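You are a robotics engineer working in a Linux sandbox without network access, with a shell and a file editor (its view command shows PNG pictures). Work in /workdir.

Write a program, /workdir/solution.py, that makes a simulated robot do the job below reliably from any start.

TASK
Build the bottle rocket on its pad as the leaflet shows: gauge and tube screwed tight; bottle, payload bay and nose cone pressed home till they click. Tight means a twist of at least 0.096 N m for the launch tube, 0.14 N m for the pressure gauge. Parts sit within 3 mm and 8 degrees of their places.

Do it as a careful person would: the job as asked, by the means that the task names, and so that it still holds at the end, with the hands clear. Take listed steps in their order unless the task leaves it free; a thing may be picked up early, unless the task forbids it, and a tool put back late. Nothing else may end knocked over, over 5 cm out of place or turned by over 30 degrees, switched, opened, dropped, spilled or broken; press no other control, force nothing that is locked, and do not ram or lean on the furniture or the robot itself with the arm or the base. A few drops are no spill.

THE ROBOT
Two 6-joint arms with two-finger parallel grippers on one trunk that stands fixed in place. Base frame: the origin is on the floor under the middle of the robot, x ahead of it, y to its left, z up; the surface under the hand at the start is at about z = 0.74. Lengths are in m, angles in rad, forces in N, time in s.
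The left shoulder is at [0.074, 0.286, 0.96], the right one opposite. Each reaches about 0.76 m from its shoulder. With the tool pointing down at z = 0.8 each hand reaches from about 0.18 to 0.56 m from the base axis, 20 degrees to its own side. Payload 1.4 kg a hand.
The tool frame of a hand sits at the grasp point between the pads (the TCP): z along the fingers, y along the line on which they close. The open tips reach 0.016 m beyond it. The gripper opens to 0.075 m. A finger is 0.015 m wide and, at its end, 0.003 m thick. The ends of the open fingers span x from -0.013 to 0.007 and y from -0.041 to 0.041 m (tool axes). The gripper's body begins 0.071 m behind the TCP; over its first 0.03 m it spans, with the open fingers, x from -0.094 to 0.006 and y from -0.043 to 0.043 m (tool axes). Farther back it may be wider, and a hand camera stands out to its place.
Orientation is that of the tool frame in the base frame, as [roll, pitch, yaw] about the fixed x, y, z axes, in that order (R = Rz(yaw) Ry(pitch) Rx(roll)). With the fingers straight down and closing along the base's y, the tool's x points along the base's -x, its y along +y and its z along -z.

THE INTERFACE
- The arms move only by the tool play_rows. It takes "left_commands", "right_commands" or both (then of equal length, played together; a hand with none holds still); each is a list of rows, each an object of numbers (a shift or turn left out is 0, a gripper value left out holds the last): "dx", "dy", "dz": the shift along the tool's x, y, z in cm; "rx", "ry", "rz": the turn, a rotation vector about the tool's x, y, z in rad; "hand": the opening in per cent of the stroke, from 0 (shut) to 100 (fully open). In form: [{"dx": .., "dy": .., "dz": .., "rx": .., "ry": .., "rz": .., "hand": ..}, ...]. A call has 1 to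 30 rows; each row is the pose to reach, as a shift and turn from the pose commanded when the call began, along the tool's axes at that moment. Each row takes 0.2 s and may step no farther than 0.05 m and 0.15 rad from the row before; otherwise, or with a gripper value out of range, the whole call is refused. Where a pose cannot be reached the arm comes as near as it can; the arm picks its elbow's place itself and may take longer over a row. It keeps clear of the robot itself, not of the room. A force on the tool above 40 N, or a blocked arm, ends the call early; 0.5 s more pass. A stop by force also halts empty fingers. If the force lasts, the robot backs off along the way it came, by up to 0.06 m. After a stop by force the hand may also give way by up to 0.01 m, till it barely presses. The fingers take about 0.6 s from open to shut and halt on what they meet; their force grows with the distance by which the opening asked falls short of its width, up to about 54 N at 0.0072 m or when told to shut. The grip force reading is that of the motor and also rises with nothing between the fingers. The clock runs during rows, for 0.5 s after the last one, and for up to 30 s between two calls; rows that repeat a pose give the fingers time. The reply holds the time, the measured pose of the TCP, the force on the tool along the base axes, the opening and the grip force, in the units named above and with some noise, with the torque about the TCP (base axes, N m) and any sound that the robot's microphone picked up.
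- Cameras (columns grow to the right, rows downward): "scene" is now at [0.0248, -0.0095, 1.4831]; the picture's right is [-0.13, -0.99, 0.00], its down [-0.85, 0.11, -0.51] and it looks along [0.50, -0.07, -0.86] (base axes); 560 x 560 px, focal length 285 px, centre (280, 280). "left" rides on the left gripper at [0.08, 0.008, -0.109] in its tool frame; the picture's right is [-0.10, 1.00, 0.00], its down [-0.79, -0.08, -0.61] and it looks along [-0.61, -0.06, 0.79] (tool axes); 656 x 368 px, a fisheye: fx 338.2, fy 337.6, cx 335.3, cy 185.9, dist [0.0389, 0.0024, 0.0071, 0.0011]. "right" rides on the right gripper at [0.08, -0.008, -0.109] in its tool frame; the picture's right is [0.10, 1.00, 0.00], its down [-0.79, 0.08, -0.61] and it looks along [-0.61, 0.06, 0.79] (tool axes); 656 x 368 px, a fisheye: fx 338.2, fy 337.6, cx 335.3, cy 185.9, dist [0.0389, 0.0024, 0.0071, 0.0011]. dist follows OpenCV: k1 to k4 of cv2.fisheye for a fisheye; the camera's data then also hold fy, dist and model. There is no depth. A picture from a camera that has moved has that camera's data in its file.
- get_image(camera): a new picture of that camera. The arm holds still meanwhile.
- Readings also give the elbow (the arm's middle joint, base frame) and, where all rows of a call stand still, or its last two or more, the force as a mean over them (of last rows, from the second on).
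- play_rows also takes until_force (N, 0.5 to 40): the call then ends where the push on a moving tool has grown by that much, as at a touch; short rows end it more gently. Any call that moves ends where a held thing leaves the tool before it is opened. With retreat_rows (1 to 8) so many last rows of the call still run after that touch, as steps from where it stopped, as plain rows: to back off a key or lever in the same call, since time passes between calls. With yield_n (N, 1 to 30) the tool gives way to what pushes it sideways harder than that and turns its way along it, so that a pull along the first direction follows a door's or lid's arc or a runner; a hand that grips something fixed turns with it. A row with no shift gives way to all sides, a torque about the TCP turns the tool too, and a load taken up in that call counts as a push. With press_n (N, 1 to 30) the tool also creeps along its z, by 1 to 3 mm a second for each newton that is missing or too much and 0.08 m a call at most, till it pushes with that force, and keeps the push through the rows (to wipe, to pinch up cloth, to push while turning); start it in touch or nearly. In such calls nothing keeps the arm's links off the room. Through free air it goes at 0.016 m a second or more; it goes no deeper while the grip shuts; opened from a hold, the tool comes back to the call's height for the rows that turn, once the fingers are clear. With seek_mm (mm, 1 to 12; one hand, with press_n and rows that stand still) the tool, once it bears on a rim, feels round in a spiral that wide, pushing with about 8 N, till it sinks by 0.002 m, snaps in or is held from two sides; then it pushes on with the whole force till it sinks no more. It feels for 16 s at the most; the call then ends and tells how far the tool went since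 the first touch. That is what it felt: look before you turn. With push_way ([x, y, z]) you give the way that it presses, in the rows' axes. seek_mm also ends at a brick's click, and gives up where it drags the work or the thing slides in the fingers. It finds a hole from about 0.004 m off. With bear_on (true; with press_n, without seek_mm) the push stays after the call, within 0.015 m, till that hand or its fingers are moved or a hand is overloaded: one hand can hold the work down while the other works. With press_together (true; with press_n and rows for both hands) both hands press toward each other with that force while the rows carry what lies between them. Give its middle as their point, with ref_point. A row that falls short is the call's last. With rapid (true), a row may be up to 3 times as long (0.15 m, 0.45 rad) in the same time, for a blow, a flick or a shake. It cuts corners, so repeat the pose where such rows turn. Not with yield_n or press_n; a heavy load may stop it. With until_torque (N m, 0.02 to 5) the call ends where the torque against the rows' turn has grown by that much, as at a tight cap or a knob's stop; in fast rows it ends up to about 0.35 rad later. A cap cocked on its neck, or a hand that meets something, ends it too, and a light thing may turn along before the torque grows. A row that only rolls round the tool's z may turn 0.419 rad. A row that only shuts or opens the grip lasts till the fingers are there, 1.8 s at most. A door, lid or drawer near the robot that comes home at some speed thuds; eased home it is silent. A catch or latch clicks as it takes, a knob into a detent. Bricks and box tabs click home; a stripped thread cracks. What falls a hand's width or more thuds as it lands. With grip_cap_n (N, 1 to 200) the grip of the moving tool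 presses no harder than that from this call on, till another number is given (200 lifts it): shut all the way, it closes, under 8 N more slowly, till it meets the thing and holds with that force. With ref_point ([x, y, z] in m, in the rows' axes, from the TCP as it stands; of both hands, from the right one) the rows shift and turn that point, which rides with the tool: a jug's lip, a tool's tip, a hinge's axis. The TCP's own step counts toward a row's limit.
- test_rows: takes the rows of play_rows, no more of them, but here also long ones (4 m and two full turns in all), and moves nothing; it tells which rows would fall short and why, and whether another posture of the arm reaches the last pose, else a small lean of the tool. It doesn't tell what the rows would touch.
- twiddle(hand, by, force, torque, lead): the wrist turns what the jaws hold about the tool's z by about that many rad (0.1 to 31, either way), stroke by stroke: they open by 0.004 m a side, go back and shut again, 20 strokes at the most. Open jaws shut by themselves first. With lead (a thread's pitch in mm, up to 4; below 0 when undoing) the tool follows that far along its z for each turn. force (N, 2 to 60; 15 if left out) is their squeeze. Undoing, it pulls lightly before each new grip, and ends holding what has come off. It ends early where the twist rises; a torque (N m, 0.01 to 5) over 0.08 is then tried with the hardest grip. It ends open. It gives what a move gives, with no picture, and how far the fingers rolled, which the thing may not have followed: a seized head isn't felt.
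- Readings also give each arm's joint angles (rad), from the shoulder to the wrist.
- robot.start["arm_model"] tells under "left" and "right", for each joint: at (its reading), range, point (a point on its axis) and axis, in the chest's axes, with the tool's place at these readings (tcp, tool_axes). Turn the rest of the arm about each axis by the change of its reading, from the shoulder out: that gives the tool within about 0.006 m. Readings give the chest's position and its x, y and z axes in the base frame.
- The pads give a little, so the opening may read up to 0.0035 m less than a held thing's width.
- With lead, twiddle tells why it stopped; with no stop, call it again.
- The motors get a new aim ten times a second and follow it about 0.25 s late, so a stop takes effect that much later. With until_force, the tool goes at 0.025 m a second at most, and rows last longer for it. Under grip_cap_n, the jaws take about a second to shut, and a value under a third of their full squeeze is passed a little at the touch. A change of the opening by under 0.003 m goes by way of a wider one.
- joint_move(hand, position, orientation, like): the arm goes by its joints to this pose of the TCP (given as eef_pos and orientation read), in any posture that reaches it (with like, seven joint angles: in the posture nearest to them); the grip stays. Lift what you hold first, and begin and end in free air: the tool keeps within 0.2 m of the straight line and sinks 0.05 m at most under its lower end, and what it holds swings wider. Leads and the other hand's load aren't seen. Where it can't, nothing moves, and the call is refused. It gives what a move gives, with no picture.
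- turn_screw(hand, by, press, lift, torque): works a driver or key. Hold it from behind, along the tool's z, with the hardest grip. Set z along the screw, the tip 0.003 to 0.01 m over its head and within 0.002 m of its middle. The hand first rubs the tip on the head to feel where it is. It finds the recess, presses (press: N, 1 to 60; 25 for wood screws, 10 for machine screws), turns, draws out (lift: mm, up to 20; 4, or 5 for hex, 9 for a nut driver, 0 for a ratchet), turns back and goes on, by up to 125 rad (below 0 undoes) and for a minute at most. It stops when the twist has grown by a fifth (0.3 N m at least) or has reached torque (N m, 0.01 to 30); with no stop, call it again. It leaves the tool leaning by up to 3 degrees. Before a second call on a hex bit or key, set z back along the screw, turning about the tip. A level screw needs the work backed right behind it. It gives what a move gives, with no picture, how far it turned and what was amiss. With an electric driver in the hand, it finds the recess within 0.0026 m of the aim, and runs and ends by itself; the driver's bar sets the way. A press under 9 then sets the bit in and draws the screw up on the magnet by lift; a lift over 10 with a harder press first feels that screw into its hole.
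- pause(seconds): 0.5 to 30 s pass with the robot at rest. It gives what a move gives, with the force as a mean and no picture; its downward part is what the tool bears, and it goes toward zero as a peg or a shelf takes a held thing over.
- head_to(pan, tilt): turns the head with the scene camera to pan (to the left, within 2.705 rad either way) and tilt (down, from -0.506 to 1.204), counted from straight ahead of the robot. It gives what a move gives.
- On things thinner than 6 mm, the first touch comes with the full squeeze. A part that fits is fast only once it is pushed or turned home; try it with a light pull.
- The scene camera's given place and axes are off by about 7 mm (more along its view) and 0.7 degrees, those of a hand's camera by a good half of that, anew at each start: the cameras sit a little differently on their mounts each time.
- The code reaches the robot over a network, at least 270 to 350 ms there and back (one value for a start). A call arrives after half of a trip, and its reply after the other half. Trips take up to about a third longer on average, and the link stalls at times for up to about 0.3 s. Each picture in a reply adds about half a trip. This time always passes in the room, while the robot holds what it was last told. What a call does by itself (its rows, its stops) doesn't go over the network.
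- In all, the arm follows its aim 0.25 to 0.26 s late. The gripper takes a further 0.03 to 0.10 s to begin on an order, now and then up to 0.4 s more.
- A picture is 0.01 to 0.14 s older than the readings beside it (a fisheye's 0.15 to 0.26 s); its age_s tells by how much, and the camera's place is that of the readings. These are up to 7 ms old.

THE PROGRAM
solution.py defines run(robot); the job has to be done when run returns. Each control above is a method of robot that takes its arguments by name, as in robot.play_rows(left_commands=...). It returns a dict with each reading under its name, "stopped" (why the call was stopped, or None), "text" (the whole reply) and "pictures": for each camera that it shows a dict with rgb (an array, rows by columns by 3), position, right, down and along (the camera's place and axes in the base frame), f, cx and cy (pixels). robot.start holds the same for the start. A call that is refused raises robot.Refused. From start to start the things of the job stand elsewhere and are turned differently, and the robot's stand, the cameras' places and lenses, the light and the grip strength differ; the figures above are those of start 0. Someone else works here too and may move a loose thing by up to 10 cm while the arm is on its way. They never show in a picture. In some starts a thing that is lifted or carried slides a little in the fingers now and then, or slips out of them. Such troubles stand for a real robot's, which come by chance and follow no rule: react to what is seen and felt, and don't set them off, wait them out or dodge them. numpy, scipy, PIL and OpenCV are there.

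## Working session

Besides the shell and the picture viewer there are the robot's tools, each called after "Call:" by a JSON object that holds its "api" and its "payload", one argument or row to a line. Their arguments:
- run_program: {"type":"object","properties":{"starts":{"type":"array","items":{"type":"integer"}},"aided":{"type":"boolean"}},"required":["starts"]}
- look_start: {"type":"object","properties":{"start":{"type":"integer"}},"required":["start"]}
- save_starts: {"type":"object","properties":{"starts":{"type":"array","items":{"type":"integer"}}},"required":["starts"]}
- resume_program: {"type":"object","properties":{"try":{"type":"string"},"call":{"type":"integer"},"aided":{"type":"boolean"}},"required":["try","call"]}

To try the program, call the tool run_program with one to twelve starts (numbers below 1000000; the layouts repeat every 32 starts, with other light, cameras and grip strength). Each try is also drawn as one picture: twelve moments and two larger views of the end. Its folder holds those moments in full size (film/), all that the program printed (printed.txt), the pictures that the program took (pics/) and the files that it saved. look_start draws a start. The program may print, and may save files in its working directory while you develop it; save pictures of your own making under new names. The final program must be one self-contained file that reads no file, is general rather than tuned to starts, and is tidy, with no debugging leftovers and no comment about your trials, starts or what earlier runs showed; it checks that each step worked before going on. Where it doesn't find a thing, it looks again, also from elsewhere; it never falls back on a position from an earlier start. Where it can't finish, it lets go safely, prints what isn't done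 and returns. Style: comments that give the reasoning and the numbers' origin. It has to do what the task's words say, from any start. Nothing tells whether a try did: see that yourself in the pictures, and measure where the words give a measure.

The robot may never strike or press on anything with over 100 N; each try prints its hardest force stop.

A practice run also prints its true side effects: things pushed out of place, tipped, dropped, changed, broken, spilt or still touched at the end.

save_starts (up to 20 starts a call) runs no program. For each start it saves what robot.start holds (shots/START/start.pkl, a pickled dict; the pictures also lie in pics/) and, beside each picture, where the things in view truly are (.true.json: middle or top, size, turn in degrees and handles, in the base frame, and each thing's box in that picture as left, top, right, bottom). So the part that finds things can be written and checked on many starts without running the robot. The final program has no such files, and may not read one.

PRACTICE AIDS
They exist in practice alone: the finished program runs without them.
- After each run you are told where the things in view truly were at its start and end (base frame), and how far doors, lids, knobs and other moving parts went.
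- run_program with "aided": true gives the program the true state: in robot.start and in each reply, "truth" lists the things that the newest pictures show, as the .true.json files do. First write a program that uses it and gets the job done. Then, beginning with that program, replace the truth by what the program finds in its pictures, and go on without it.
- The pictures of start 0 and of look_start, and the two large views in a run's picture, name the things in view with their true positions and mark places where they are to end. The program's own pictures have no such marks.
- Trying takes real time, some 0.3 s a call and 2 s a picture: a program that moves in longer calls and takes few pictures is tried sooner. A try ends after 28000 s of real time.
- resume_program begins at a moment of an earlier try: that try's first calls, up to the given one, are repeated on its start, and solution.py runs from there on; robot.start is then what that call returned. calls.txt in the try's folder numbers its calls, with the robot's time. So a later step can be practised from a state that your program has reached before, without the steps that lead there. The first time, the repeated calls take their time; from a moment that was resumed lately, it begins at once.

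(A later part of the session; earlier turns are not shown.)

```bash
cd /workdir; wc -l src/*.py dev.py; cat src/a_base.py src/b_shape.py
```

```text
   136 src/a_base.py
   164 src/b_shape.py
   121 src/c_parts.py
    71 src/d_arm_model.py
   177 src/e_world.py
   240 src/f_view.py
   302 src/g_sight.py
   149 src/h_space.py
   108 src/i_arm.py
   342 src/j_plan.py
   139 src/k_scout.py
   273 src/l_hands.py
   296 src/m_job.py
    87 dev.py
  2605 total
import contextlib
import dataclasses
import functools
import itertools
import math
import operator
from dataclasses import dataclass

import cv2
import numpy as np
from scipy.sparse.csgraph import dijkstra
from scipy.spatial import ConvexHull
from scipy.spatial.distance import cdist
from scipy.spatial.transform import Rotation

MM = 1e-3
DEG = math.pi / 180
TURN = 2 * math.pi
TABLE = 0.74
UP = np.array([0.0, 0.0, 1.0])


class Trouble(Exception):
    """A step did not go as planned; it may be tried again."""


# ---------------------------------------------------------------------------
# Rigid motions, as 4 x 4 matrices (most helpers take stacks of them too)
# ---------------------------------------------------------------------------

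def frame(p=(0, 0, 0), R=np.eye(3)):
    p = np.asarray(p, float)
    T = np.zeros(np.broadcast_shapes(p.shape[:-1], R.shape[:-2]) + (4, 4))
    T[..., :3, :3], T[..., :3, 3], T[..., 3, 3] = R, p, 1
    return T


def rot(w):
    """The rotation matrix of a rotation vector."""
    x, y, z = w
    a = math.sqrt(x * x + y * y + z * z) + 1e-12
    K = np.array([[0, -z, y], [z, 0, -x], [-y, x, 0]]) / a
    return np.eye(3) + math.sin(a) * K + (1 - math.cos(a)) * K @ K


def rot_about(k, a):
    i, j = (k + 1) % 3, (k + 2) % 3
    R = np.zeros(np.shape(a) + (3, 3))
    R[..., k, k] = 1
    R[..., i, i] = R[..., j, j] = np.cos(a)
    R[..., j, i] = np.sin(a)
    R[..., i, j] = -R[..., j, i]
    return R


rot_x, rot_y, rot_z = (functools.partial(rot_about, k) for k in range(3))


def rotvec(R):
    return Rotation.from_matrix(R[..., :3, :3]).as_rotvec()


def inv(T):
    R = T[..., :3, :3].swapaxes(-1, -2)
    return frame(-(R @ T[..., :3, 3:])[..., 0], R)


def carry(T, points):
    points = np.asarray(points, float)
    if points.ndim == 1:
        return T[..., :3, :3] @ points + T[..., :3, 3]
    return points @ T[..., :3, :3].swapaxes(-1, -2) + T[..., None, :3, 3]


def nudged(T, d):
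    """T shifted by d[:3] and turned about its own origin by d[3:], both in the outer axes."""
    return frame(T[..., :3, 3] + d[:3], rot(d[3:]) @ T[..., :3, :3])


def offset(A, B):
    """The d for which nudged(A, d) is B."""
    return np.r_[B[:3, 3] - A[:3, 3], rotvec(B[:3, :3] @ A[:3, :3].T)]


def shifted(T, d):
    return frame(T[..., :3, 3] + d, T[..., :3, :3])


def swung(T, centre, R):
    """T turned by R about a point."""
    return frame(centre - R @ centre, R) @ T


def norm(v):
    return np.sqrt((np.asarray(v) ** 2).sum(-1))


def unit(v):
    return v / (norm(v)[..., None] + 1e-12)


def wrap(a, period=TURN):
    return (a + period / 2) % period - period / 2


def heading(v):
    return np.arctan2(v[..., 1], v[..., 0])


def level(a):
    return np.stack([np.cos(a), np.sin(a), np.zeros_like(a)], -1)


def lean(T):
    return math.acos(np.clip(T[2, 2], -1, 1))


def onto(a, b):
    """The smallest rotation that takes the direction a to b."""
    axis = np.cross(a, b)
    return rot(unit(axis) * math.atan2(norm(axis), np.dot(a, b)))


def twists(axes, points):
    """Columns (shift of the world's origin, turn) of unit turns about the given lines."""
    return np.hstack([np.cross(points, axes), axes]).T


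def pose_twists(origin, axes=np.eye(3)):
    """The twists of three shifts along, and three turns about, the columns of axes."""
    return np.hstack([np.vstack([axes, np.zeros((3, 3))]), twists(axes.T, origin)])


def six(*values):
    """Three lengths in mm and three angles in degrees, in m and rad."""
    return np.array(values) * np.repeat([MM, DEG], 3)


# ---------------------------------------------------------------------------
# Shapes: turned profiles and convex blocks, with their edges and a ray caster
# ---------------------------------------------------------------------------

class Shape:
    """A solid in its own frame. Lengths are given in mm and kept in m."""

    def __init__(self):
        self.paint = []     # the colour of each face
        self.cones = []     # x, y, r0, z0, r1, z1, face
        self.blocks = []    # planes, faces
        self.marks = []     # points and tangents along the sharp edges
        self.corners = []
        self.bulk = []      # what to keep clear of: middle, half sizes, radius of rounding

    def _face(self, colour):
        self.paint.append(COLOURS.index(colour))
        return len(self.paint) - 1

    def turned(self, colour, profile, at=(0, 0), soft=()):
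        """Add a profile of (r, z) or (r, z, colour from here on), turned about an upright axis.

        The corners listed in soft, and those of under 25 degrees, show no edge."""
        x, y = np.array(at) * MM
        rz = np.array([p[:2] for p in profile], float) * MM
        way = unit(np.diff(rz, axis=0))
        for i, (r, z) in enumerate(rz):
            repaint = len(profile[i]) > 2
            colour = profile[i][2] if repaint else colour
            sharp = repaint or i in (0, len(way)) or way[i - 1] @ way[i] < 0.9
            if i < len(way):
                face = self._face(colour) if sharp else face
                self.cones.append([x, y, r, z, *rz[i + 1], face])
            a = np.linspace(0, TURN, 8 * math.ceil(r / (1.3 * MM)), endpoint=False)
            c, s = np.cos(a), np.sin(a)
            ring = np.c_[x + r * c, y + r * s, z + 0 * a, -s, c, 0 * a]
            self.corners.append(ring[::max(1, len(a) // 16), :3] if r else [[x, y, z]])
            if sharp and i not in soft:
                self.marks.append(ring)
        return self

    def block(self, colour, corners, place=None, edges=True):
        """Add the convex hull of some corners."""
        corners = np.array(corners, float) * MM
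        hull = ConvexHull(corners, qhull_options='Qt C-1e-5')
        planes, members = [], []
        for plane, triangle in zip(hull.equations, hull.simplices):
            same = [i for i, p in enumerate(planes) if p[:3] @ plane[:3] > 0.9995]
            if same:
                members[same[0]] |= set(triangle)
            else:
                planes.append(plane)
                members.append(set(triangle))
        planes = np.array(planes)
        if place is not None:
            corners = carry(place, corners)
            planes = planes @ inv(place)
        self.blocks.append((planes, np.array([self._face(colour) for _ in planes])))
        self.corners.append(corners)
        pairs = {tuple(sorted(a & b)) for a, b in itertools.combinations(members, 2)}
        for pair in sorted(p for p in pairs if len(p) == 2 and edges):
            a, b = corners[list(pair)]
            n = math.ceil(norm(b - a) / MM)
            along = (np.arange(n)[:, None] + 0.5) / n
            self.marks.append(np.hstack([a + along * (b - a), np.tile(unit(b - a), (n, 1))]))
        return self

    def box(self, colour, xs, ys, zs, **more):
        return self.block(colour, list(itertools.product(xs, ys, zs)), **more)

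    def solid(self, xs, ys, zs, r=0):
        """Add an upright box, widened all round by r, to what the arms keep clear of."""
        spans = np.array([xs, ys, zs], float) * MM
        self.bulk.append([*spans.mean(1), *np.ptp(spans, axis=1) / 2, r * MM])
        return self

    def post(self, r, z0, z1):
        return self.solid((0, 0), (0, 0), (z0, z1), r)

    def done(self):
        self.paint = np.array(self.paint)
        self.cones = np.array(self.cones).reshape(-1, 7)
        self.marks = np.vstack(self.marks + [np.zeros((0, 6))])
        self.corners = np.vstack(self.corners)
        self.bulk = np.array(self.bulk).reshape(-1, 7)
        self.low, self.high = self.corners.min(0), self.corners.max(0)
        self.centre = (self.low + self.high) / 2
        self.radius = norm(self.corners - self.centre).max() * 1.03
        skin = [np.zeros((0, 3))]       # points all round the bulk
        for *middle, hx, hy, hz, r in self.bulk:
            rim = r * level(np.arange(10) * TURN / 10) if r else np.array(
                [(a * hx, b * hy, 0) for a in (-1, 0, 1) for b in (-1, 1)])
            skin += [rim + middle + z * UP for z in np.linspace(-hz, hz, 2 + int(hz / 0.015))]
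        self.skin = np.vstack(skin)
        return self

    def distance(self, points):
        """From each point to the bulk; below 0 inside it."""
        bulk = self.bulk
        out = abs(points[:, None] - bulk[:, :3]) - bulk[:, 3:6]
        side = norm(np.maximum(out[..., :2], 0)) + np.minimum(out[..., :2].max(-1), 0) - bulk[:, 6]
        top = out[..., 2]
        return (np.hypot(np.maximum(side, 0), np.maximum(top, 0))
                + np.minimum(np.maximum(side, top), 0)).min(1)

    def edges(self, eye):
        """Points and tangents, about 1 mm apart, of all that may show as an edge from eye."""
        out = [self.marks]
        for x, y, r0, z0, r1, z1, _ in self.cones:
            if abs(z1 - z0) < 1.1 * MM:
                continue
            # A cone's outline is the pair of its lines whose tangent plane holds the eye.
            reach = r0 + (r1 - r0) / (z1 - z0) * (eye[2] - z0)
            away = math.hypot(eye[0] - x, eye[1] - y)
            if abs(reach) >= away:
                continue
            n = math.ceil(math.hypot(r1 - r0, z1 - z0) / MM)
            along = (np.arange(n)[:, None] + 0.5) / n
            for sign in (-1, 1):
                way = level(heading(eye[:2] - [x, y]) + sign * math.acos(reach / away))
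                a, b = r0 * way + [x, y, z0], r1 * way + [x, y, z1]
                out.append(np.hstack([a + along * (b - a), np.tile(unit(b - a), (n, 1))]))
        return np.vstack(out)

    def cast(self, eye, rays, R):
        """Which unit rays may meet this shape, how far along they do, and on which face.

        eye is in the shape's frame, the rays are in axes in which the shape is turned by R."""
        to = self.centre - eye
        gap = to @ to - self.radius ** 2
        near = np.flatnonzero(rays @ (R @ to) > (math.sqrt(gap) if gap > 0 else -9))
        if not len(near):
            return near, np.zeros(0), near
        d = rays[near] @ R
        hits, faces = [], []
        with np.errstate(divide='ignore', invalid='ignore'):
            if len(self.cones):
                x, y, r0, z0, r1, z1, ids = self.cones.T
                dx, dy, dz = d.T[:, :, None]
                ox, oy, oz = eye[0] - x, eye[1] - y, eye[2] - z0
                flat = z1 == z0
                k = (r1 - r0) / (z1 - z0)
                reach = r0 + k * oz
                a = dx * dx + dy * dy - (k * dz) ** 2
                b = ox * dx + oy * dy - reach * k * dz
                root = np.sqrt(b * b - a * (ox * ox + oy * oy - reach * reach))
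                for sign in (-1, 1):
                    t = np.where(flat, -oz / dz, (sign * root - b) / a)
                    share = np.where(flat, (np.hypot(ox + t * dx, oy + t * dy) - r0) / (r1 - r0),
                                     (oz + t * dz) / (z1 - z0))
                    hits.append(np.where((t > 0) & (share >= 0) & (share <= 1), t, np.inf))
                    faces.append(np.broadcast_to(ids.astype(int), t.shape))
            for planes, ids in self.blocks:
                slope = d @ planes[:, :3].T
                t = -(planes[:, :3] @ eye + planes[:, 3]) / slope
                enter = np.where(slope < 0, t, -np.inf)
                first, last = enter.max(1), np.where(slope >= 0, t, np.inf).min(1)
                hits.append(np.where((first < last) & (first > 0), first, np.inf)[:, None])
                faces.append(ids[enter.argmax(1)][:, None])
        hits, faces = np.hstack(hits), np.hstack(faces)
        best = np.arange(len(near)), hits.argmin(1)
        return near, hits[best], faces[best]
```

```bash
cd /workdir; cat src/c_parts.py src/d_arm_model.py
```

```text
# ---------------------------------------------------------------------------
# The things on the table and the robot's own body, as measured from pictures
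# ---------------------------------------------------------------------------

# Each part's frame has its origin in the middle of its foot (a fin's: under the back of its
# T-shaped root, x toward the tip). The colour 'any' stands for what is clear or has no one colour.
COLOURS = ['table', 'green', 'red', 'yellow', 'blue', 'orange', 'wood', 'white', 'grey', 'lead',
           'black', 'brass', 'paper', 'hand', 'any']
ANY = COLOURS.index('any')
PAD_TOP = 22 * MM
SOCKET_PLACE, STUD_PLACE = (-0.028, -0.001, PAD_TOP), (0.0835, -0.0365, PAD_TOP)
RACK_SLOTS = [frame([-0.0255, y, 0.006]) for y in (-0.063, -0.021, 0.021, 0.063)]
STAND_HOLE = frame([-0.05, 0, 0.006])
RAILS = [frame(0.0305 * level(k * TURN / 4) + 0.0115 * UP, rot_z(k * TURN / 4)) for k in range(4)]


def ring(colour, inner, outer, height):
    profile = [(inner, 0), (outer, 0), (outer, height), (inner, height), (inner, 0)]
    return Shape().turned(colour, profile, soft=[4]).post(outer, 0, height)


def can_shape():
    can = Shape().turned('blue', [(19.4, 0), (29.7, 0), (29.7, 63), (27.8, 63), (27.8, 12),
                                  (19.4, 2), (19.4, 0)], soft=[4, 5])
    for k, s in itertools.product(range(4), (-1, 1)):
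        place = frame(R=rot_z(k * TURN / 4))
        can.box('blue', (28.5, 38), (s * 5.6, s * 8), (8, 55.8), place=place)
        can.box('blue', (35.1, 37.99), (s * 2.65, s * 6), (8.01, 55.79), place=place)
    return can.post(30, 0, 63).solid((-38, 38), (-8, 8), (8, 56)).solid((-8, 8), (-38, 38), (8, 56))


def fin_shape():
    blade = [(3, 0), (55.1, 0), (55.1, 21.2), (11.9, 64), (3, 64)]
    # The root counts as 5 mm longer than it is, so that fingers on the blade keep well off it.
    fin = Shape().box('red', (0, 4.1), (-5, 5), (0, 64)).solid((0, 9), (-5, 5), (0, 64))
    for x, z in (55, 26), (45, 37), (34, 48), (23, 58), (13, 64):
        fin.solid((0, x), (-2, 2), (0, z))
    return fin.block('red', [(x, y, z) for x, z in blade for y in (-2, 2)])


def rack_shape():
    rack = Shape().box('wood', (-42, 42), (-80.5, 80.5), (0, 5.5))
    for slot, s in itertools.product(RACK_SLOTS, (-1, 1)):
        rack.box('wood', (9, 51), (s * 2.5, s * 7), (-1, 9), place=slot, edges=False)
    return rack.solid((-42, 42), (-81, 81), (0, 6)).solid((-17, 26), (-70, 70), (0, 15))


def leaflet_shape():
    """A card that leans back on a folded foot; x runs along it, y away from its reader."""
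    slope = frame(R=rot_x(-0.5))
    sheet = (Shape().box('paper', (-210, 210), (0, 2), (0, 302), place=slope)
             .box('green', (94, 191), (-0.2, 1), (18, 75), place=slope))
    for z in range(0, 260, 20):
        sheet.solid((-215, 215), (0.54 * z - 3, 190), (z, z + 20))
    return sheet


SHAPES = {name: shape.done() for name, shape in dict(
    pad=Shape().box('green', (-113, 113), (-70, 70), (0, 20.5))
    .solid((-113, 113), (-70, 70), (0, 22)).solid((113, 133), (-30, 30), (0, 16)),
    socket=Shape().turned('grey', [(16.1, -1), (16.1, 20), (11.7, 20), (10.2, 18), (10.2, 2),
                                   (0, 2)], soft=[4]).post(16, 0, 20),
    stud=Shape().turned('brass', [(5, -1), (5, 9), (4, 10), (0, 10)], soft=[1]).post(6, 0, 12),
    rack=rack_shape(),
    stand=Shape().box('wood', (-85.5, 85.5), (-32, 32), (0, 22))
    .solid((-86, 86), (-32, 32), (0, 22)),
    leaflet=leaflet_shape(),
    rocket=Shape().turned('any', [(0, 0), (30, 0), (30, 180), (0, 180)]).post(30, 0, 180).post(80, 50, 100),
    gauge=Shape().turned('brass', [(0, 0), (11.5, 0), (11.5, 13.2, 'black'), (19.7, 13.2),
                                   (19.7, 28), (18, 28, 'white'), (0, 28)])
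    .post(12, 0, 13).post(20, 13, 28),
    tube=ring('white', 6.5, 10, 95),
    seal=ring('black', 10.5, 16.5, 7.4),
    collar=Shape().turned('yellow', [(17.3, 0), (29.1, 0), (29.1, 4.4), (23.9, 4.4), (23.9, 46),
                                     (17.3, 46), (17.3, 0)], soft=[6]).post(29, 0, 5).post(24, 0, 46),
    can=can_shape(),
    fin=fin_shape(),
    bottle=Shape().turned('any', [(13, 0), (13, 9.6, 'red'), (13, 15.3, 'any'), (15, 18), (13, 22),
                                  (25, 60), (26, 78.3, 'red'), (26, 87.3, 'any'), (26, 94.8, 'red'),
                                  (26, 103.8, 'any'), (25.5, 132), (18, 139), (0, 139)])
    .post(16, 0, 40).post(26, 40, 139),
    bay=Shape().turned('white', [(0, 0), (30.2, 0), (30.2, 24), (26.2, 24), (26.2, 32.6),
                                 (23.3, 32.6), (23.3, 24), (0, 24)]).post(30, 0, 24).post(26, 0, 33),
    ballast=Shape().turned('lead', [(0, 0), (21.25, 0), (21.25, 18), (14.5, 18), (14.5, 12.9),
                                    (0, 12.9)]).post(21.3, 0, 18),
    chute=Shape().turned('orange', [(0, 0), (10.7, 0), (13.6, 2.9), (13.6, 14.9, 'white'),
                                    (13.6, 19.5, 'orange'), (13.6, 31.1), (10.7, 34), (0, 34)])
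    .post(14, 0, 34),
    nose=Shape().turned('red', [(0, 0), (29.1, 0), (29.2, 20), (29.6, 35), (28.3, 50), (24.5, 62),
                                (17.7, 75), (11, 84), (5.7, 90.5), (0, 93)])
    .post(29.6, 0, 56).post(24, 0, 72).post(15, 0, 87).post(6, 0, 93),
).items()}

# A finger's cross-sections from the tip back: z, x of its front and back, y of its inner and
# outer face at the front, y of its outer face at the back; y counts from where the pads meet.
FINGER = np.array([(15.0, 6.6, -5.7, 0.0, 2.65, 2.65),
                   (-12.1, 6.5, -28.4, 0.65, 7.6, 5.0),
                   (-50.5, 6.7, -64.7, 3.7, 23.3, 9.0),
                   (-60.0, 4.5, -80.0, 4.5, 25.2, 12.0)])


def finger_shape(side):
    finger = Shape()
    rings = [[(front, side * inner, z), (front, side * outer, z), (back, side * inner, z),
              (back, side * thin, z)] for z, front, back, inner, outer, thin in FINGER]
    for a, b in zip(rings, rings[1:]):
        finger.block('hand', a + b)
    return finger.done()


FINGERS = {side: finger_shape(side) for side in (-1, 1)}
# The gripper's body with its slides, its motor, and the camera on its stalk, in the tool's frame.
PALM = (Shape().box('any', (-94, 8), (-58, 58), (-101, -61))
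        .box('any', (-80, -8), (-36, 36), (-200, -101))
        .box('any', (-10, 66), (-12, 12), (-135, -112)).done())
CAMERA_CASE = Shape().box('any', (62, 100), (-24, 24), (-132, -92)).done()
TRUNK = (Shape().box('any', (-80, 160), (-435, 435), (795, 857))
         .solid((-80, 165), (-440, 440), (790, 862)).post(60, 857, 1500).done())
LINK = Shape().turned('any', [(0, -50), (56, -50), (56, 310), (0, 310)]).done()


# ---------------------------------------------------------------------------
# The arms' kinematics
# ---------------------------------------------------------------------------

# Link lengths and joint ranges are those of robot.start["arm_model"]. The angles here are the
# right arm's six moving joints; the left arm is the same arm on the other side.
DOWN = np.diag([-1.0, 1.0, -1.0])
UPPER_ARM, FOREARM, WRIST_LINK = 0.264, np.array([0.245, 0, 0.06]), 0.074
WRIST = np.array([-0.044, 0, -0.1663])      # where the last two axes meet, in the tool's frame
# The elbow is kept from straightening fully, and from folding the hand into the upper arm.
JOINT_LOW = np.array([-1.9, -1.51, 0.36, -1.51, 0.35, -2.03])
JOINT_HIGH = np.array([1.9, 2.03, 2.66, 1.51, 2.79, 2.03])


def shoulder(side):
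    return np.array([0.06, 0.3 * side, 0.96])


def pointing(yaw, tilt):
    """The tool's axes with the fingers leaning from straight down by tilt, toward yaw."""
    return rot_z(yaw) @ rot_y(-tilt) @ DOWN


def forward(side, q):
    """A point on each joint's axis, these axes, and the tool's pose."""
    q = np.moveaxis(q, -1, 0)
    R0 = rot_z(q[0])
    R1, R2 = R0 @ rot_y(q[1]), R0 @ rot_y(q[1] + q[2] - TURN / 4)
    R3 = R0 @ rot_y(q[1] + q[2] + q[3] - TURN / 2)
    R4 = R3 @ rot_x(TURN / 4 - q[4])
    R5 = R4 @ rot_z(-q[5]) @ DOWN
    links = [shoulder(side) + 0 * R0[..., 0], 0.02 * R0[..., 0], UPPER_ARM * R1[..., 2],
             R2 @ FOREARM, -WRIST_LINK * R3[..., 2], 0 * R0[..., 0]]
    points = np.cumsum(np.stack(links, -2), -2)
    axes = np.stack([R0[..., 2], R0[..., 1], R0[..., 1], R0[..., 1], -R3[..., 0], R5[..., 2]], -2)
    return points, axes, frame(points[..., 5, :] - R5 @ WRIST, R5)


def inverse(side, T):
    """The joint angles for a pose of the tool; out of reach, the elbow comes out straight."""
    wrist = carry(T, WRIST) - shoulder(side)
    q0 = heading(wrist)
    M = rot_z(-q0) @ T[..., :3, :3] @ DOWN
    pitch = np.arctan2(M[..., 0, 2], M[..., 2, 2])
    aside = -np.arcsin(np.clip(M[..., 1, 2], -1, 1))
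    N = rot_x(-aside) @ rot_y(-pitch) @ M
    out = norm(wrist[..., :2]) - 0.02 + WRIST_LINK * np.sin(pitch)
    high = wrist[..., 2] + WRIST_LINK * np.cos(pitch)
    a, b = UPPER_ARM, norm(FOREARM)
    bend = np.arccos(np.clip((out ** 2 + high ** 2 - a * a - b * b) / (2 * a * b), -1, 1))
    q1 = np.arctan2(out, high) - np.arctan2(b * np.sin(bend), a + b * np.cos(bend))
    q2 = bend + math.atan2(FOREARM[2], FOREARM[0])
    return np.stack([q0, q1, q2, pitch - q1 - q2 + TURN / 2, TURN / 4 - aside,
                     -heading(N[..., 0])], -1)


def slack(q):
    """How far the nearest joint is from the end of its range."""
    return np.minimum(q - JOINT_LOW, JOINT_HIGH - q).min(-1)


def weight_torques(q):
    """Roughly the torques, in N m, that the arm's own weight puts on joints 1 to 4."""
    _, q1, q2, q3, q4, _ = np.moveaxis(q, -1, 0)
    pitch = q1 + q2 + q3 - TURN / 2
    third = -np.sin(pitch) * (0.8 + 0.53 * np.sin(q4))
    second = third + 17.6 * (FOREARM[0] * np.sin(q1 + q2) - FOREARM[2] * np.cos(q1 + q2))
    return np.stack([second + 7.5 * np.sin(q1), second, third,
                     0.53 * np.cos(pitch) * np.cos(q4)], -1)
```

```bash
cd /workdir; cat src/e_world.py src/f_view.py
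```

```text
# ---------------------------------------------------------------------------
# What is where: one Kalman filter over the arms' errors, the cameras and the things
# ---------------------------------------------------------------------------

class Filter:
    def __init__(self):
        self.members = []
        self.P = np.zeros((0, 0))

    def enrol(self, member, sigma):
        """Give a member its share of the state, and return where that lies."""
        start = len(self.P)
        self.P = np.pad(self.P, (0, len(sigma)))
        self.P[start:, start:] = np.diag(np.square(sigma))
        self.members.append(member)
        return slice(start, len(self.P))

    def correct(self, step):
        for member in self.members:
            if step[member.at].any():
                member.correct(step[member.at])


class Node:
    """A frame that rides on a parent (None: the room). Its place there is being estimated."""

    def __init__(self, state, parent=None, local=np.eye(4), sigma=np.zeros(6)):
        self.state, self.parent, self.local = state, parent, local
        self.at = state.enrol(self, sigma)

    def pose(self):
        return self.parent.pose() @ self.local if self.parent else self.local

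    def place(self):
        return self.pose()[:3, 3]

    def jacobian(self):
        """The twist of this frame in the room for each unit of the state."""
        if self.parent:
            J, axes = self.parent.jacobian(), self.parent.pose()[:3, :3]
        else:
            J, axes = np.zeros((6, len(self.state.P))), np.eye(3)
        J[:, self.at] += pose_twists(self.place(), axes)
        return J

    def correct(self, step):
        self.local = nudged(self.local, step)

    def blur(self, sigma, pivot=None, axes=np.eye(3)):
        """Allow that it has shifted, and turned about a pivot; all is given in its parent's frame."""
        M = pose_twists(np.zeros(3) if pivot is None else pivot - self.local[:3, 3], axes)
        self.state.P[self.at, self.at] += M * np.square(sigma) @ M.T

    def put(self, parent, local, sigma, pivot=None):
        """Forget where it was."""
        self.parent, self.local = parent, local
        self.state.P[self.at] = self.state.P[:, self.at] = 0
        self.blur(sigma, pivot)


class Thing(Node):
    def __init__(self, state, kind, *where):
        super().__init__(state, *where)
        self.kind, self.shape = kind, SHAPES[kind]
        self.found = self.parent is not None
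        self.built = False      # it has been fitted to the rocket
        self.seat = None        # the place in which it has last stood or been tried
        self.last_place = None

    def known(self):
        return self.found and (not isinstance(self.parent, Thing) or self.parent.known())

    def rides_on(self, other):
        return other in (self, self.parent) or isinstance(self.parent, Thing) and self.parent.rides_on(other)

    def middle(self):
        return carry(self.pose(), self.shape.centre)


class Finger(Node):
    """Seeing the fingers tells how the camera sits on the hand."""

    def __init__(self, arm, side):
        self.state, self.parent, self.side = arm.state, arm, side
        self.kind, self.shape = 'finger', FINGERS[side]

    @property
    def local(self):
        return frame([0, self.side * self.parent.gap / 2, 0])

    def jacobian(self):
        return self.parent.jacobian()


class ArmModel:
    """Where an arm truly is, given its readings.

    The readings are off by an offset in each joint, by the joints' give under the arm's weight,
    by a shift and tilt of the mount, and by a small rest that changes from posture to posture."""

    TYPICAL = np.r_[np.zeros(6), 0, 0, 0.01, 0.008, np.zeros(4), -0.018, np.zeros(6)]
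    DRIFT = six(0.7, 0.7, 0.7, 0.08, 0.08, 0.08)
    SPREAD = np.r_[0.015, 0.015, 0.02, 0.04, 0.04, 0.025, 0.001, 0.0015, 0.006, 0.008,
                   0.004, 0.004, 0.005, 0.004, 0.007, DRIFT]

    def __init__(self, state, name, start):
        self.state, self.name, self.side = state, name, 1 if name == 'left' else -1
        self.errors = self.TYPICAL.copy()
        self.at = state.enrol(self, self.SPREAD)
        self.q = None
        self.read(start)
        self.fingers = [Finger(self, side) for side in (-1, 1)]
        self.camera = Node(state, self, inv(self.reading) @ camera_pose(start['pictures'][name]),
                           six(3, 2.5, 4, 0.3, 0.3, 0.3))

    def read(self, reply):
        position, angles, self.gap, self.force, self.moment = (
            np.array(reply[f'{self.name}_{key}'])
            for key in ('eef_pos', 'orientation', 'finger_gap', 'wrist_force', 'moment'))
        self.reading = frame(position, Rotation.from_euler('xyz', angles).as_matrix())
        q = inverse(self.side, self.reading)
        if self.q is not None:
            rest = slice(self.at.stop - 6, self.at.stop)
            keep = math.exp(-norm(q - self.q) / 0.4)
            self.errors[-6:] *= keep
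            self.state.P[rest] *= keep
            self.state.P[:, rest] *= keep
            self.state.P[rest, rest] += np.diag(self.DRIFT ** 2 * (1 - keep ** 2))
        self.q = q
        self.correct(0)

    def correct(self, step):
        self.errors += step
        R = rot([*self.errors[13:15], 0])
        self.mount = frame(shoulder(self.side) - R @ shoulder(self.side) + self.errors[10:13], R)
        self.points, self.axes, self.tool = self.chain(self.q)

    def bend(self, q):
        bend = np.zeros_like(q) + self.errors[:6]
        bend[..., 1:5] += self.errors[6:10] * weight_torques(q)
        return bend

    def chain(self, q):
        """As forward(), but what is true when the joints read q."""
        points, axes, tool = forward(self.side, q + self.bend(q))
        return (carry(self.mount, points), axes @ self.mount[:3, :3].T,
                nudged(self.mount @ tool, self.errors[-6:]))

    def solve(self, T):
        """What the joints have to read for the tool to be truly at T."""
        q = inverse(self.side, inv(self.mount) @ nudged(T, -self.errors[-6:]))
        return q - self.bend(q - self.bend(q))

    def pose(self):
        return self.tool

    def jacobian(self):
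        J = np.zeros((6, len(self.state.P)))
        joints = twists(self.axes, self.points)
        J[:, self.at] = np.hstack([joints, joints[:, 1:5] * weight_torques(self.q),
                                   pose_twists(self.points[0])[:, :5],
                                   pose_twists(self.tool[:3, 3])])
        return J

    def bodies(self, camera):
        """What of this arm may hide things from a camera."""
        links = [(LINK, frame(a, onto(UP, b - a))) for a, b in zip(self.points[1:3], self.points[2:4])]
        case = [] if camera is self.camera else [(CAMERA_CASE, self.tool)]
        return ([(shape, T, None) for shape, T in links + case + [(PALM, self.tool)]]
                + [(finger.shape, finger.pose(), finger) for finger in self.fingers])


def camera_pose(picture):
    return frame(picture['position'], Rotation.from_matrix(
        np.array([picture[axis] for axis in ('right', 'down', 'along')]).T).as_matrix())


# ---------------------------------------------------------------------------
# Pictures: colours, templates and edges
# ---------------------------------------------------------------------------

# A pixel is described by log(red / green), log(blue / green) and log brightness, each less the
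# table's, which takes out the light and the camera's colour cast. Each row is one shade of a
# colour: the mean of these three, their standard deviations, and their correlations.
#SHADES


def shade_weights():
    """Each shade's log likelihood, as weights on the products of a pixel's three figures."""
    rows = []
    for _, *figures in SHADES:
        mean, sigma, (ab, ac, bc) = np.reshape(figures, (3, 3))
        C = np.array([[1, ab, ac], [ab, 1, bc], [ac, bc, 1]]) * np.outer(sigma, sigma)
        M = np.c_[np.eye(3), -mean]
        Q = -0.5 * M.T @ np.linalg.inv(C) @ M
        Q[3, 3] -= 0.5 * math.log(np.linalg.det(C))
        rows.append((Q * (2 - np.eye(4)))[np.triu_indices(4)])
    return np.float32(rows)


def cast(bodies, eye, rays):
    """For each ray: the depth, the number of the body, the face and the colour that it meets."""
    depth = np.full(len(rays), 9.0)
    who, face, colour = np.full(len(rays), -1), np.zeros(len(rays), int), np.zeros(len(rays), int)
    for i, (shape, T, _) in enumerate(bodies):
        hit, d, f = shape.cast((eye - T[:3, 3]) @ T[:3, :3], rays, T[:3, :3])
        nearer = d < depth[hit]
        hit, f = hit[nearer], f[nearer]
        depth[hit], who[hit], face[hit], colour[hit] = d[nearer], i, f, shape.paint[f]
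    return depth, who, face, colour


def grid(low, counts, step):
    u, v = np.meshgrid(*(low[k] + step * np.arange(counts[k]) for k in (0, 1)))
    return np.stack([u, v], -1)


class View:
    """One picture, with its lens and the likeness of each pixel to each colour."""

    WEIGHTS = shade_weights()

    def __init__(self, picture, camera, posture):
        self.camera, self.posture = camera, posture
        self.rgb = cv2.GaussianBlur(np.float32(picture['rgb']), (0, 0), 0.7)
        self.size = np.array(self.rgb.shape[1::-1])
        self.f = np.array([picture['f'], picture.get('fy', picture['f'])])
        self.centre = np.array([picture['cx'], picture['cy']])
        self.bulge = np.r_[1, picture['dist']] if 'dist' in picture else None
        self.likeness = self.brightness = None

    def project(self, X):
        T = self.camera.pose()
        X = (X - T[:3, 3]) @ T[:3, :3]
        r = norm(X[..., :2]) + 1e-12
        a = np.minimum(np.arctan2(r, X[..., 2]), 1.45)
        out = np.tan(a) if self.bulge is None else a * np.polyval(self.bulge[::-1], a * a)
        return X[..., :2] * (out / r)[..., None] * self.f + self.centre

    def rays(self, uv):
        xy = (uv.reshape(-1, 2) - self.centre) / self.f
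        r = norm(xy) + 1e-12
        a = np.arctan(r) if self.bulge is None else r
        for _ in range(0 if self.bulge is None else 5):
            a = r / np.polyval(self.bulge[::-1], a * a)
        return np.c_[xy * (np.sin(a) / r)[:, None], np.cos(a)] @ self.camera.pose()[:3, :3].T

    def cast(self, bodies, uv):
        found = cast(bodies, self.camera.place(), self.rays(uv))
        return [a.reshape(uv.shape[:-1]) for a in found]

    def on_plane(self, uv, z):
        eye, rays = self.camera.place(), self.rays(uv)
        along = (z - eye[2]) / np.minimum(rays[:, 2], -0.02)
        return (eye + rays * along[:, None]).reshape(uv.shape[:-1] + (3,))

    def shows(self, uv, margin=0):
        return ((uv >= margin) & (uv <= self.size - 1 - margin)).all(-1)

    def scale(self, X):
        """Pixels for each metre at X."""
        return self.f[0] / norm(X - self.camera.place())

    def slopes(self, X, ways):
        """How far, in pixels along ways, the points X move for each unit of their twist."""
        moved = self.project(X + 1e-5 * np.r_[np.zeros((1, 3)), np.eye(3)][:, None])
        D = ((moved[1:] - moved[0]) * ways).sum(-1).T / 1e-5
        return np.hstack([D, np.cross(X, D)])

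    def figures(self, bodies, last):
        """Each pixel's three figures, and the table's colour that they were counted from."""
        logs = np.log(self.rgb + 8) @ np.float32([[1, 0, 1 / 3], [-1, -1, 1 / 3], [0, 1, 1 / 3]])
        uv = grid((6, 6), self.size // 12, 12)
        x, y, _ = np.moveaxis(self.on_plane(uv, TABLE), -1, 0)
        bare = logs[uv[..., 1], uv[..., 0]][
            (self.cast(bodies, uv)[1] < 0) & (x > 0.2) & (x < 0.8) & (abs(y) < 0.6)]
        # The table is the commonest greyish blue in sight.
        bare = bare[(norm(bare[:, :2] - [-0.12, 0.1]) < 0.25) & (bare[:, 1] > bare[:, 0] - 0.03)]
        table = np.median(bare, 0) if len(bare) > 40 or last is None and len(bare) else last
        if table is None:
            raise Trouble('the table is not in sight')
        return logs - table, table

    def read_colours(self, bodies, last):
        figures, table = self.figures(bodies, last)
        terms = np.vstack([figures.reshape(-1, 3).T, np.ones((1, self.size.prod()), np.float32)])
        i, j = np.triu_indices(4)
        odds = self.WEIGHTS @ (terms[i] * terms[j])
        # -2 is the log likelihood of a colour that belongs to nothing here.
        best = np.maximum(odds.max(0), -2)
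        self.likeness = np.full((len(COLOURS), self.size.prod()), 0.6, np.float16)
        for c, colour in enumerate(COLOURS[:ANY]):
            own = odds[[name == colour for name, *_ in SHADES]].max(0)
            self.likeness[c] = 1 / (1 + ((best - own) / 3) ** 2)
        self.brightness = math.exp(table[2])
        return table

    def like(self, colour, uv):
        u, v = np.moveaxis(np.clip(np.rint(uv), 0, self.size - 1).astype(int), -1, 0)
        return np.float32(self.likeness[colour, v * self.size[0] + u])

    def match(self, group, others, reach, detail=26):
        """Slide a drawing of some bodies over the picture, by up to reach pixels.

        Returns a score from -1 (not there) over 0 (can't tell) to 1, the share of the drawing
        that is in sight, the best shift, and that shift's covariance."""
        corners = np.vstack([carry(T, shape.corners) for shape, T, _ in group])
        uv = np.clip(self.project(corners), -0.3 * self.size, 1.3 * self.size)
        step = max(1.0, math.sqrt(np.ptp(uv, axis=0).prod()) / detail, reach / 24)
        n = math.ceil(reach / step)
        counts = (np.ptp(uv, axis=0) / step).astype(int) + 8 + 2 * n
        uv = grid(uv.min(0) - (n + 3) * step, counts, step)
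        inner = slice(n, counts[1] - n), slice(n, counts[0] - n)
        depth, who, _, colour = self.cast(group, uv[inner])
        behind, _, _, backdrop = self.cast(others, uv)
        drawn = (who >= 0) & (colour != ANY)
        if not drawn.any():
            return 0, 0, None, None
        clear = self.shows(uv) & (behind > depth.min())
        seen = drawn & (depth < behind[inner] + 0.002)
        share = (seen & clear[inner]).sum() / drawn.sum()
        if seen.sum() < 8:
            return 0, share, None, None
        usual = self.like(backdrop, uv)
        # Beyond the table lies a pale wall, against which white proves nothing.
        wall = (behind > 8) & (abs(self.on_plane(uv, TABLE)[..., :2] - AREA[0]) > np.add(AREA[1], 0.1)).any(-1)
        usual[wall] = np.maximum(usual[wall], self.like(COLOURS.index('white'), uv[wall]))

        def slide(values, mask):
            return cv2.matchTemplate(np.float32(values * clear), np.float32(mask), cv2.TM_CCORR)

        gains = {c: self.like(c, uv) - usual for c in np.unique(colour[seen])}
        gain = sum(slide(values, seen & (colour == c)) for c, values in gains.items())
        count = slide(1, seen)
        # Its colours have to end at its outline.
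        near, far = (cv2.dilate(np.uint8(who >= 0), np.ones((k, k))) for k in (3, 7))
        stray = slide(np.max([0 * usual, *gains.values()], 0), far > near) / (slide(1, far > near) + 4)
        scores = gain / np.maximum(count, max(0.5 * seen.sum(), 10)) - stray
        shifts = grid((-n * step, -n * step), scores.shape[::-1], step).reshape(-1, 2)
        scores = scores.ravel()
        best = scores.argmax()
        weights = np.exp((scores - scores[best]) / 0.03)
        weights /= weights.sum()
        near_best = weights * (norm(shifts - shifts[best]) < 1.5 * step)
        shift = near_best @ shifts / near_best.sum()
        spread = (shifts - shift).T * weights @ (shifts - shift) + np.eye(2) * (1 + 0.7 * step) ** 2
        return scores[best], count.ravel()[best] / drawn.sum(), shift, spread

    def outlines(self, nodes, bodies):
        """For each node, sample the edges that ought to show: points and tangents in its own
        frame, the colours on either side, and which side is the node's (0: both)."""
        eye, drafts = self.camera.place(), []
        for node in nodes:
            T = node.pose()
            edges = node.shape.edges(carry(inv(T), eye))
            apart = max(1.0, 2.5 / (self.scale(T[:3, 3]) * MM), len(edges) / 700)
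            edges = edges[np.arange(0, len(edges), apart).astype(int)]
            X, uv, normal, stretch = self.edge_places(T, edges)
            keep = self.shows(uv, 6) & (stretch > 0.35)
            drafts.append((edges[keep], norm(X - eye)[keep],
                           uv[keep, None] + normal[keep, None] * np.c_[[-2.2, -0.5, 0.5, 2.2]]))
        hits = self.cast(bodies, np.vstack([draft[2] for draft in drafts]))
        ends = np.cumsum([len(draft[0]) for draft in drafts])[:-1]
        samples = {}
        for node, (edges, distance, _), depth, who, face, colour in zip(
                nodes, drafts, *(np.split(a, ends) for a in hits)):
            own = who[:, 1:3] == [owner for _, _, owner in bodies].index(node)
            beyond = depth[:, 1:3] - distance[:, None]
            slop = 1 / self.scale(node.place())
            in_sight = ((beyond > np.where(own, -0.01, -0.002) - 3 * slop).all(1)
                        & (own & (beyond < 0.005 + 3 * slop)).any(1))
            face = 1000 * who + face
            crease = (face[:, 1] != face[:, 2]) | (abs(beyond[:, 0] - beyond[:, 1]) > 0.008)
            alone = (face[:, 0] == face[:, 1]) & (face[:, 2] == face[:, 3])
            contrast = ((colour[:, 1] != colour[:, 2]) & (colour[:, 0] == colour[:, 1])
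                        & (colour[:, 2] == colour[:, 3]))
            painted = (own & (colour[:, 1:3] != ANY)).any(1)
            keep = in_sight & painted & (contrast | crease & alone & (node.kind != 'finger'))
            samples[node] = edges[keep], colour[keep, 1:3], (own[:, 0] * 1.0 - own[:, 1])[keep]
        return samples

    def edge_places(self, T, edges):
        X = carry(T, edges[:, :3])
        uv = self.project(X)
        along = self.project(X + edges[:, 3:] @ T[:3, :3].T * 1e-4) - uv
        return X, uv, unit(along)[:, ::-1] * [1, -1], norm(along) / (1e-4 * self.scale(X))

    def find_edges(self, uv, normal, colours, reach):
        """How far along each normal the edge is found, and how well it shows (0 to 1)."""
        pitch = 0.5 if reach < 4 else 1.0
        n = round(1 / pitch)
        s = np.arange(-reach - 4, reach + 4.01, pitch)
        line = uv[:, None] + s[:, None] * normal[:, None]
        aside = normal[:, None, ::-1] * [1, -1]
        rgb = sum(cv2.remap(self.rgb, np.float32(line + k * aside), None, cv2.INTER_LINEAR,
                            borderMode=cv2.BORDER_REPLICATE) for k in (-1, 0, 1)) / 3
        lead = self.like(colours[:, :1], line) - self.like(colours[:, 1:], line)

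        def at(values, pixels):
            """The values that many pixels on from each place within reach."""
            start = round((4 + pixels) * n)
            return values[:, start:start + len(s) - 8 * n]

        d = pitch
        before, here, after = (norm(at(rgb, k + d) - at(rgb, k - d)) / (2 * d * self.brightness)
                               for k in (-d, 0, d))
        change = sum(at(lead, -k) - at(lead, k) for k in (1, 2, 3)) / 3
        s = s[4 * n:-4 * n]
        contrast = colours[:, :1] != colours[:, 1:]
        quality = here / (here + 0.04) * np.where(contrast, np.clip(0.35 + 0.5 * change, 0.05, 1), 0.6)
        quality *= (here > before) & (here >= after) & (here > 0.015)
        best = np.arange(len(uv)), (quality * np.exp(-(s / reach) ** 2)).argmax(1)
        before, here, after = before[best], here[best], after[best]
        peak = np.clip(0.5 * (before - after) / (before - 2 * here + after - 1e-9), -0.5, 0.5)
        return s[best[1]] + pitch * peak, quality[best]
```

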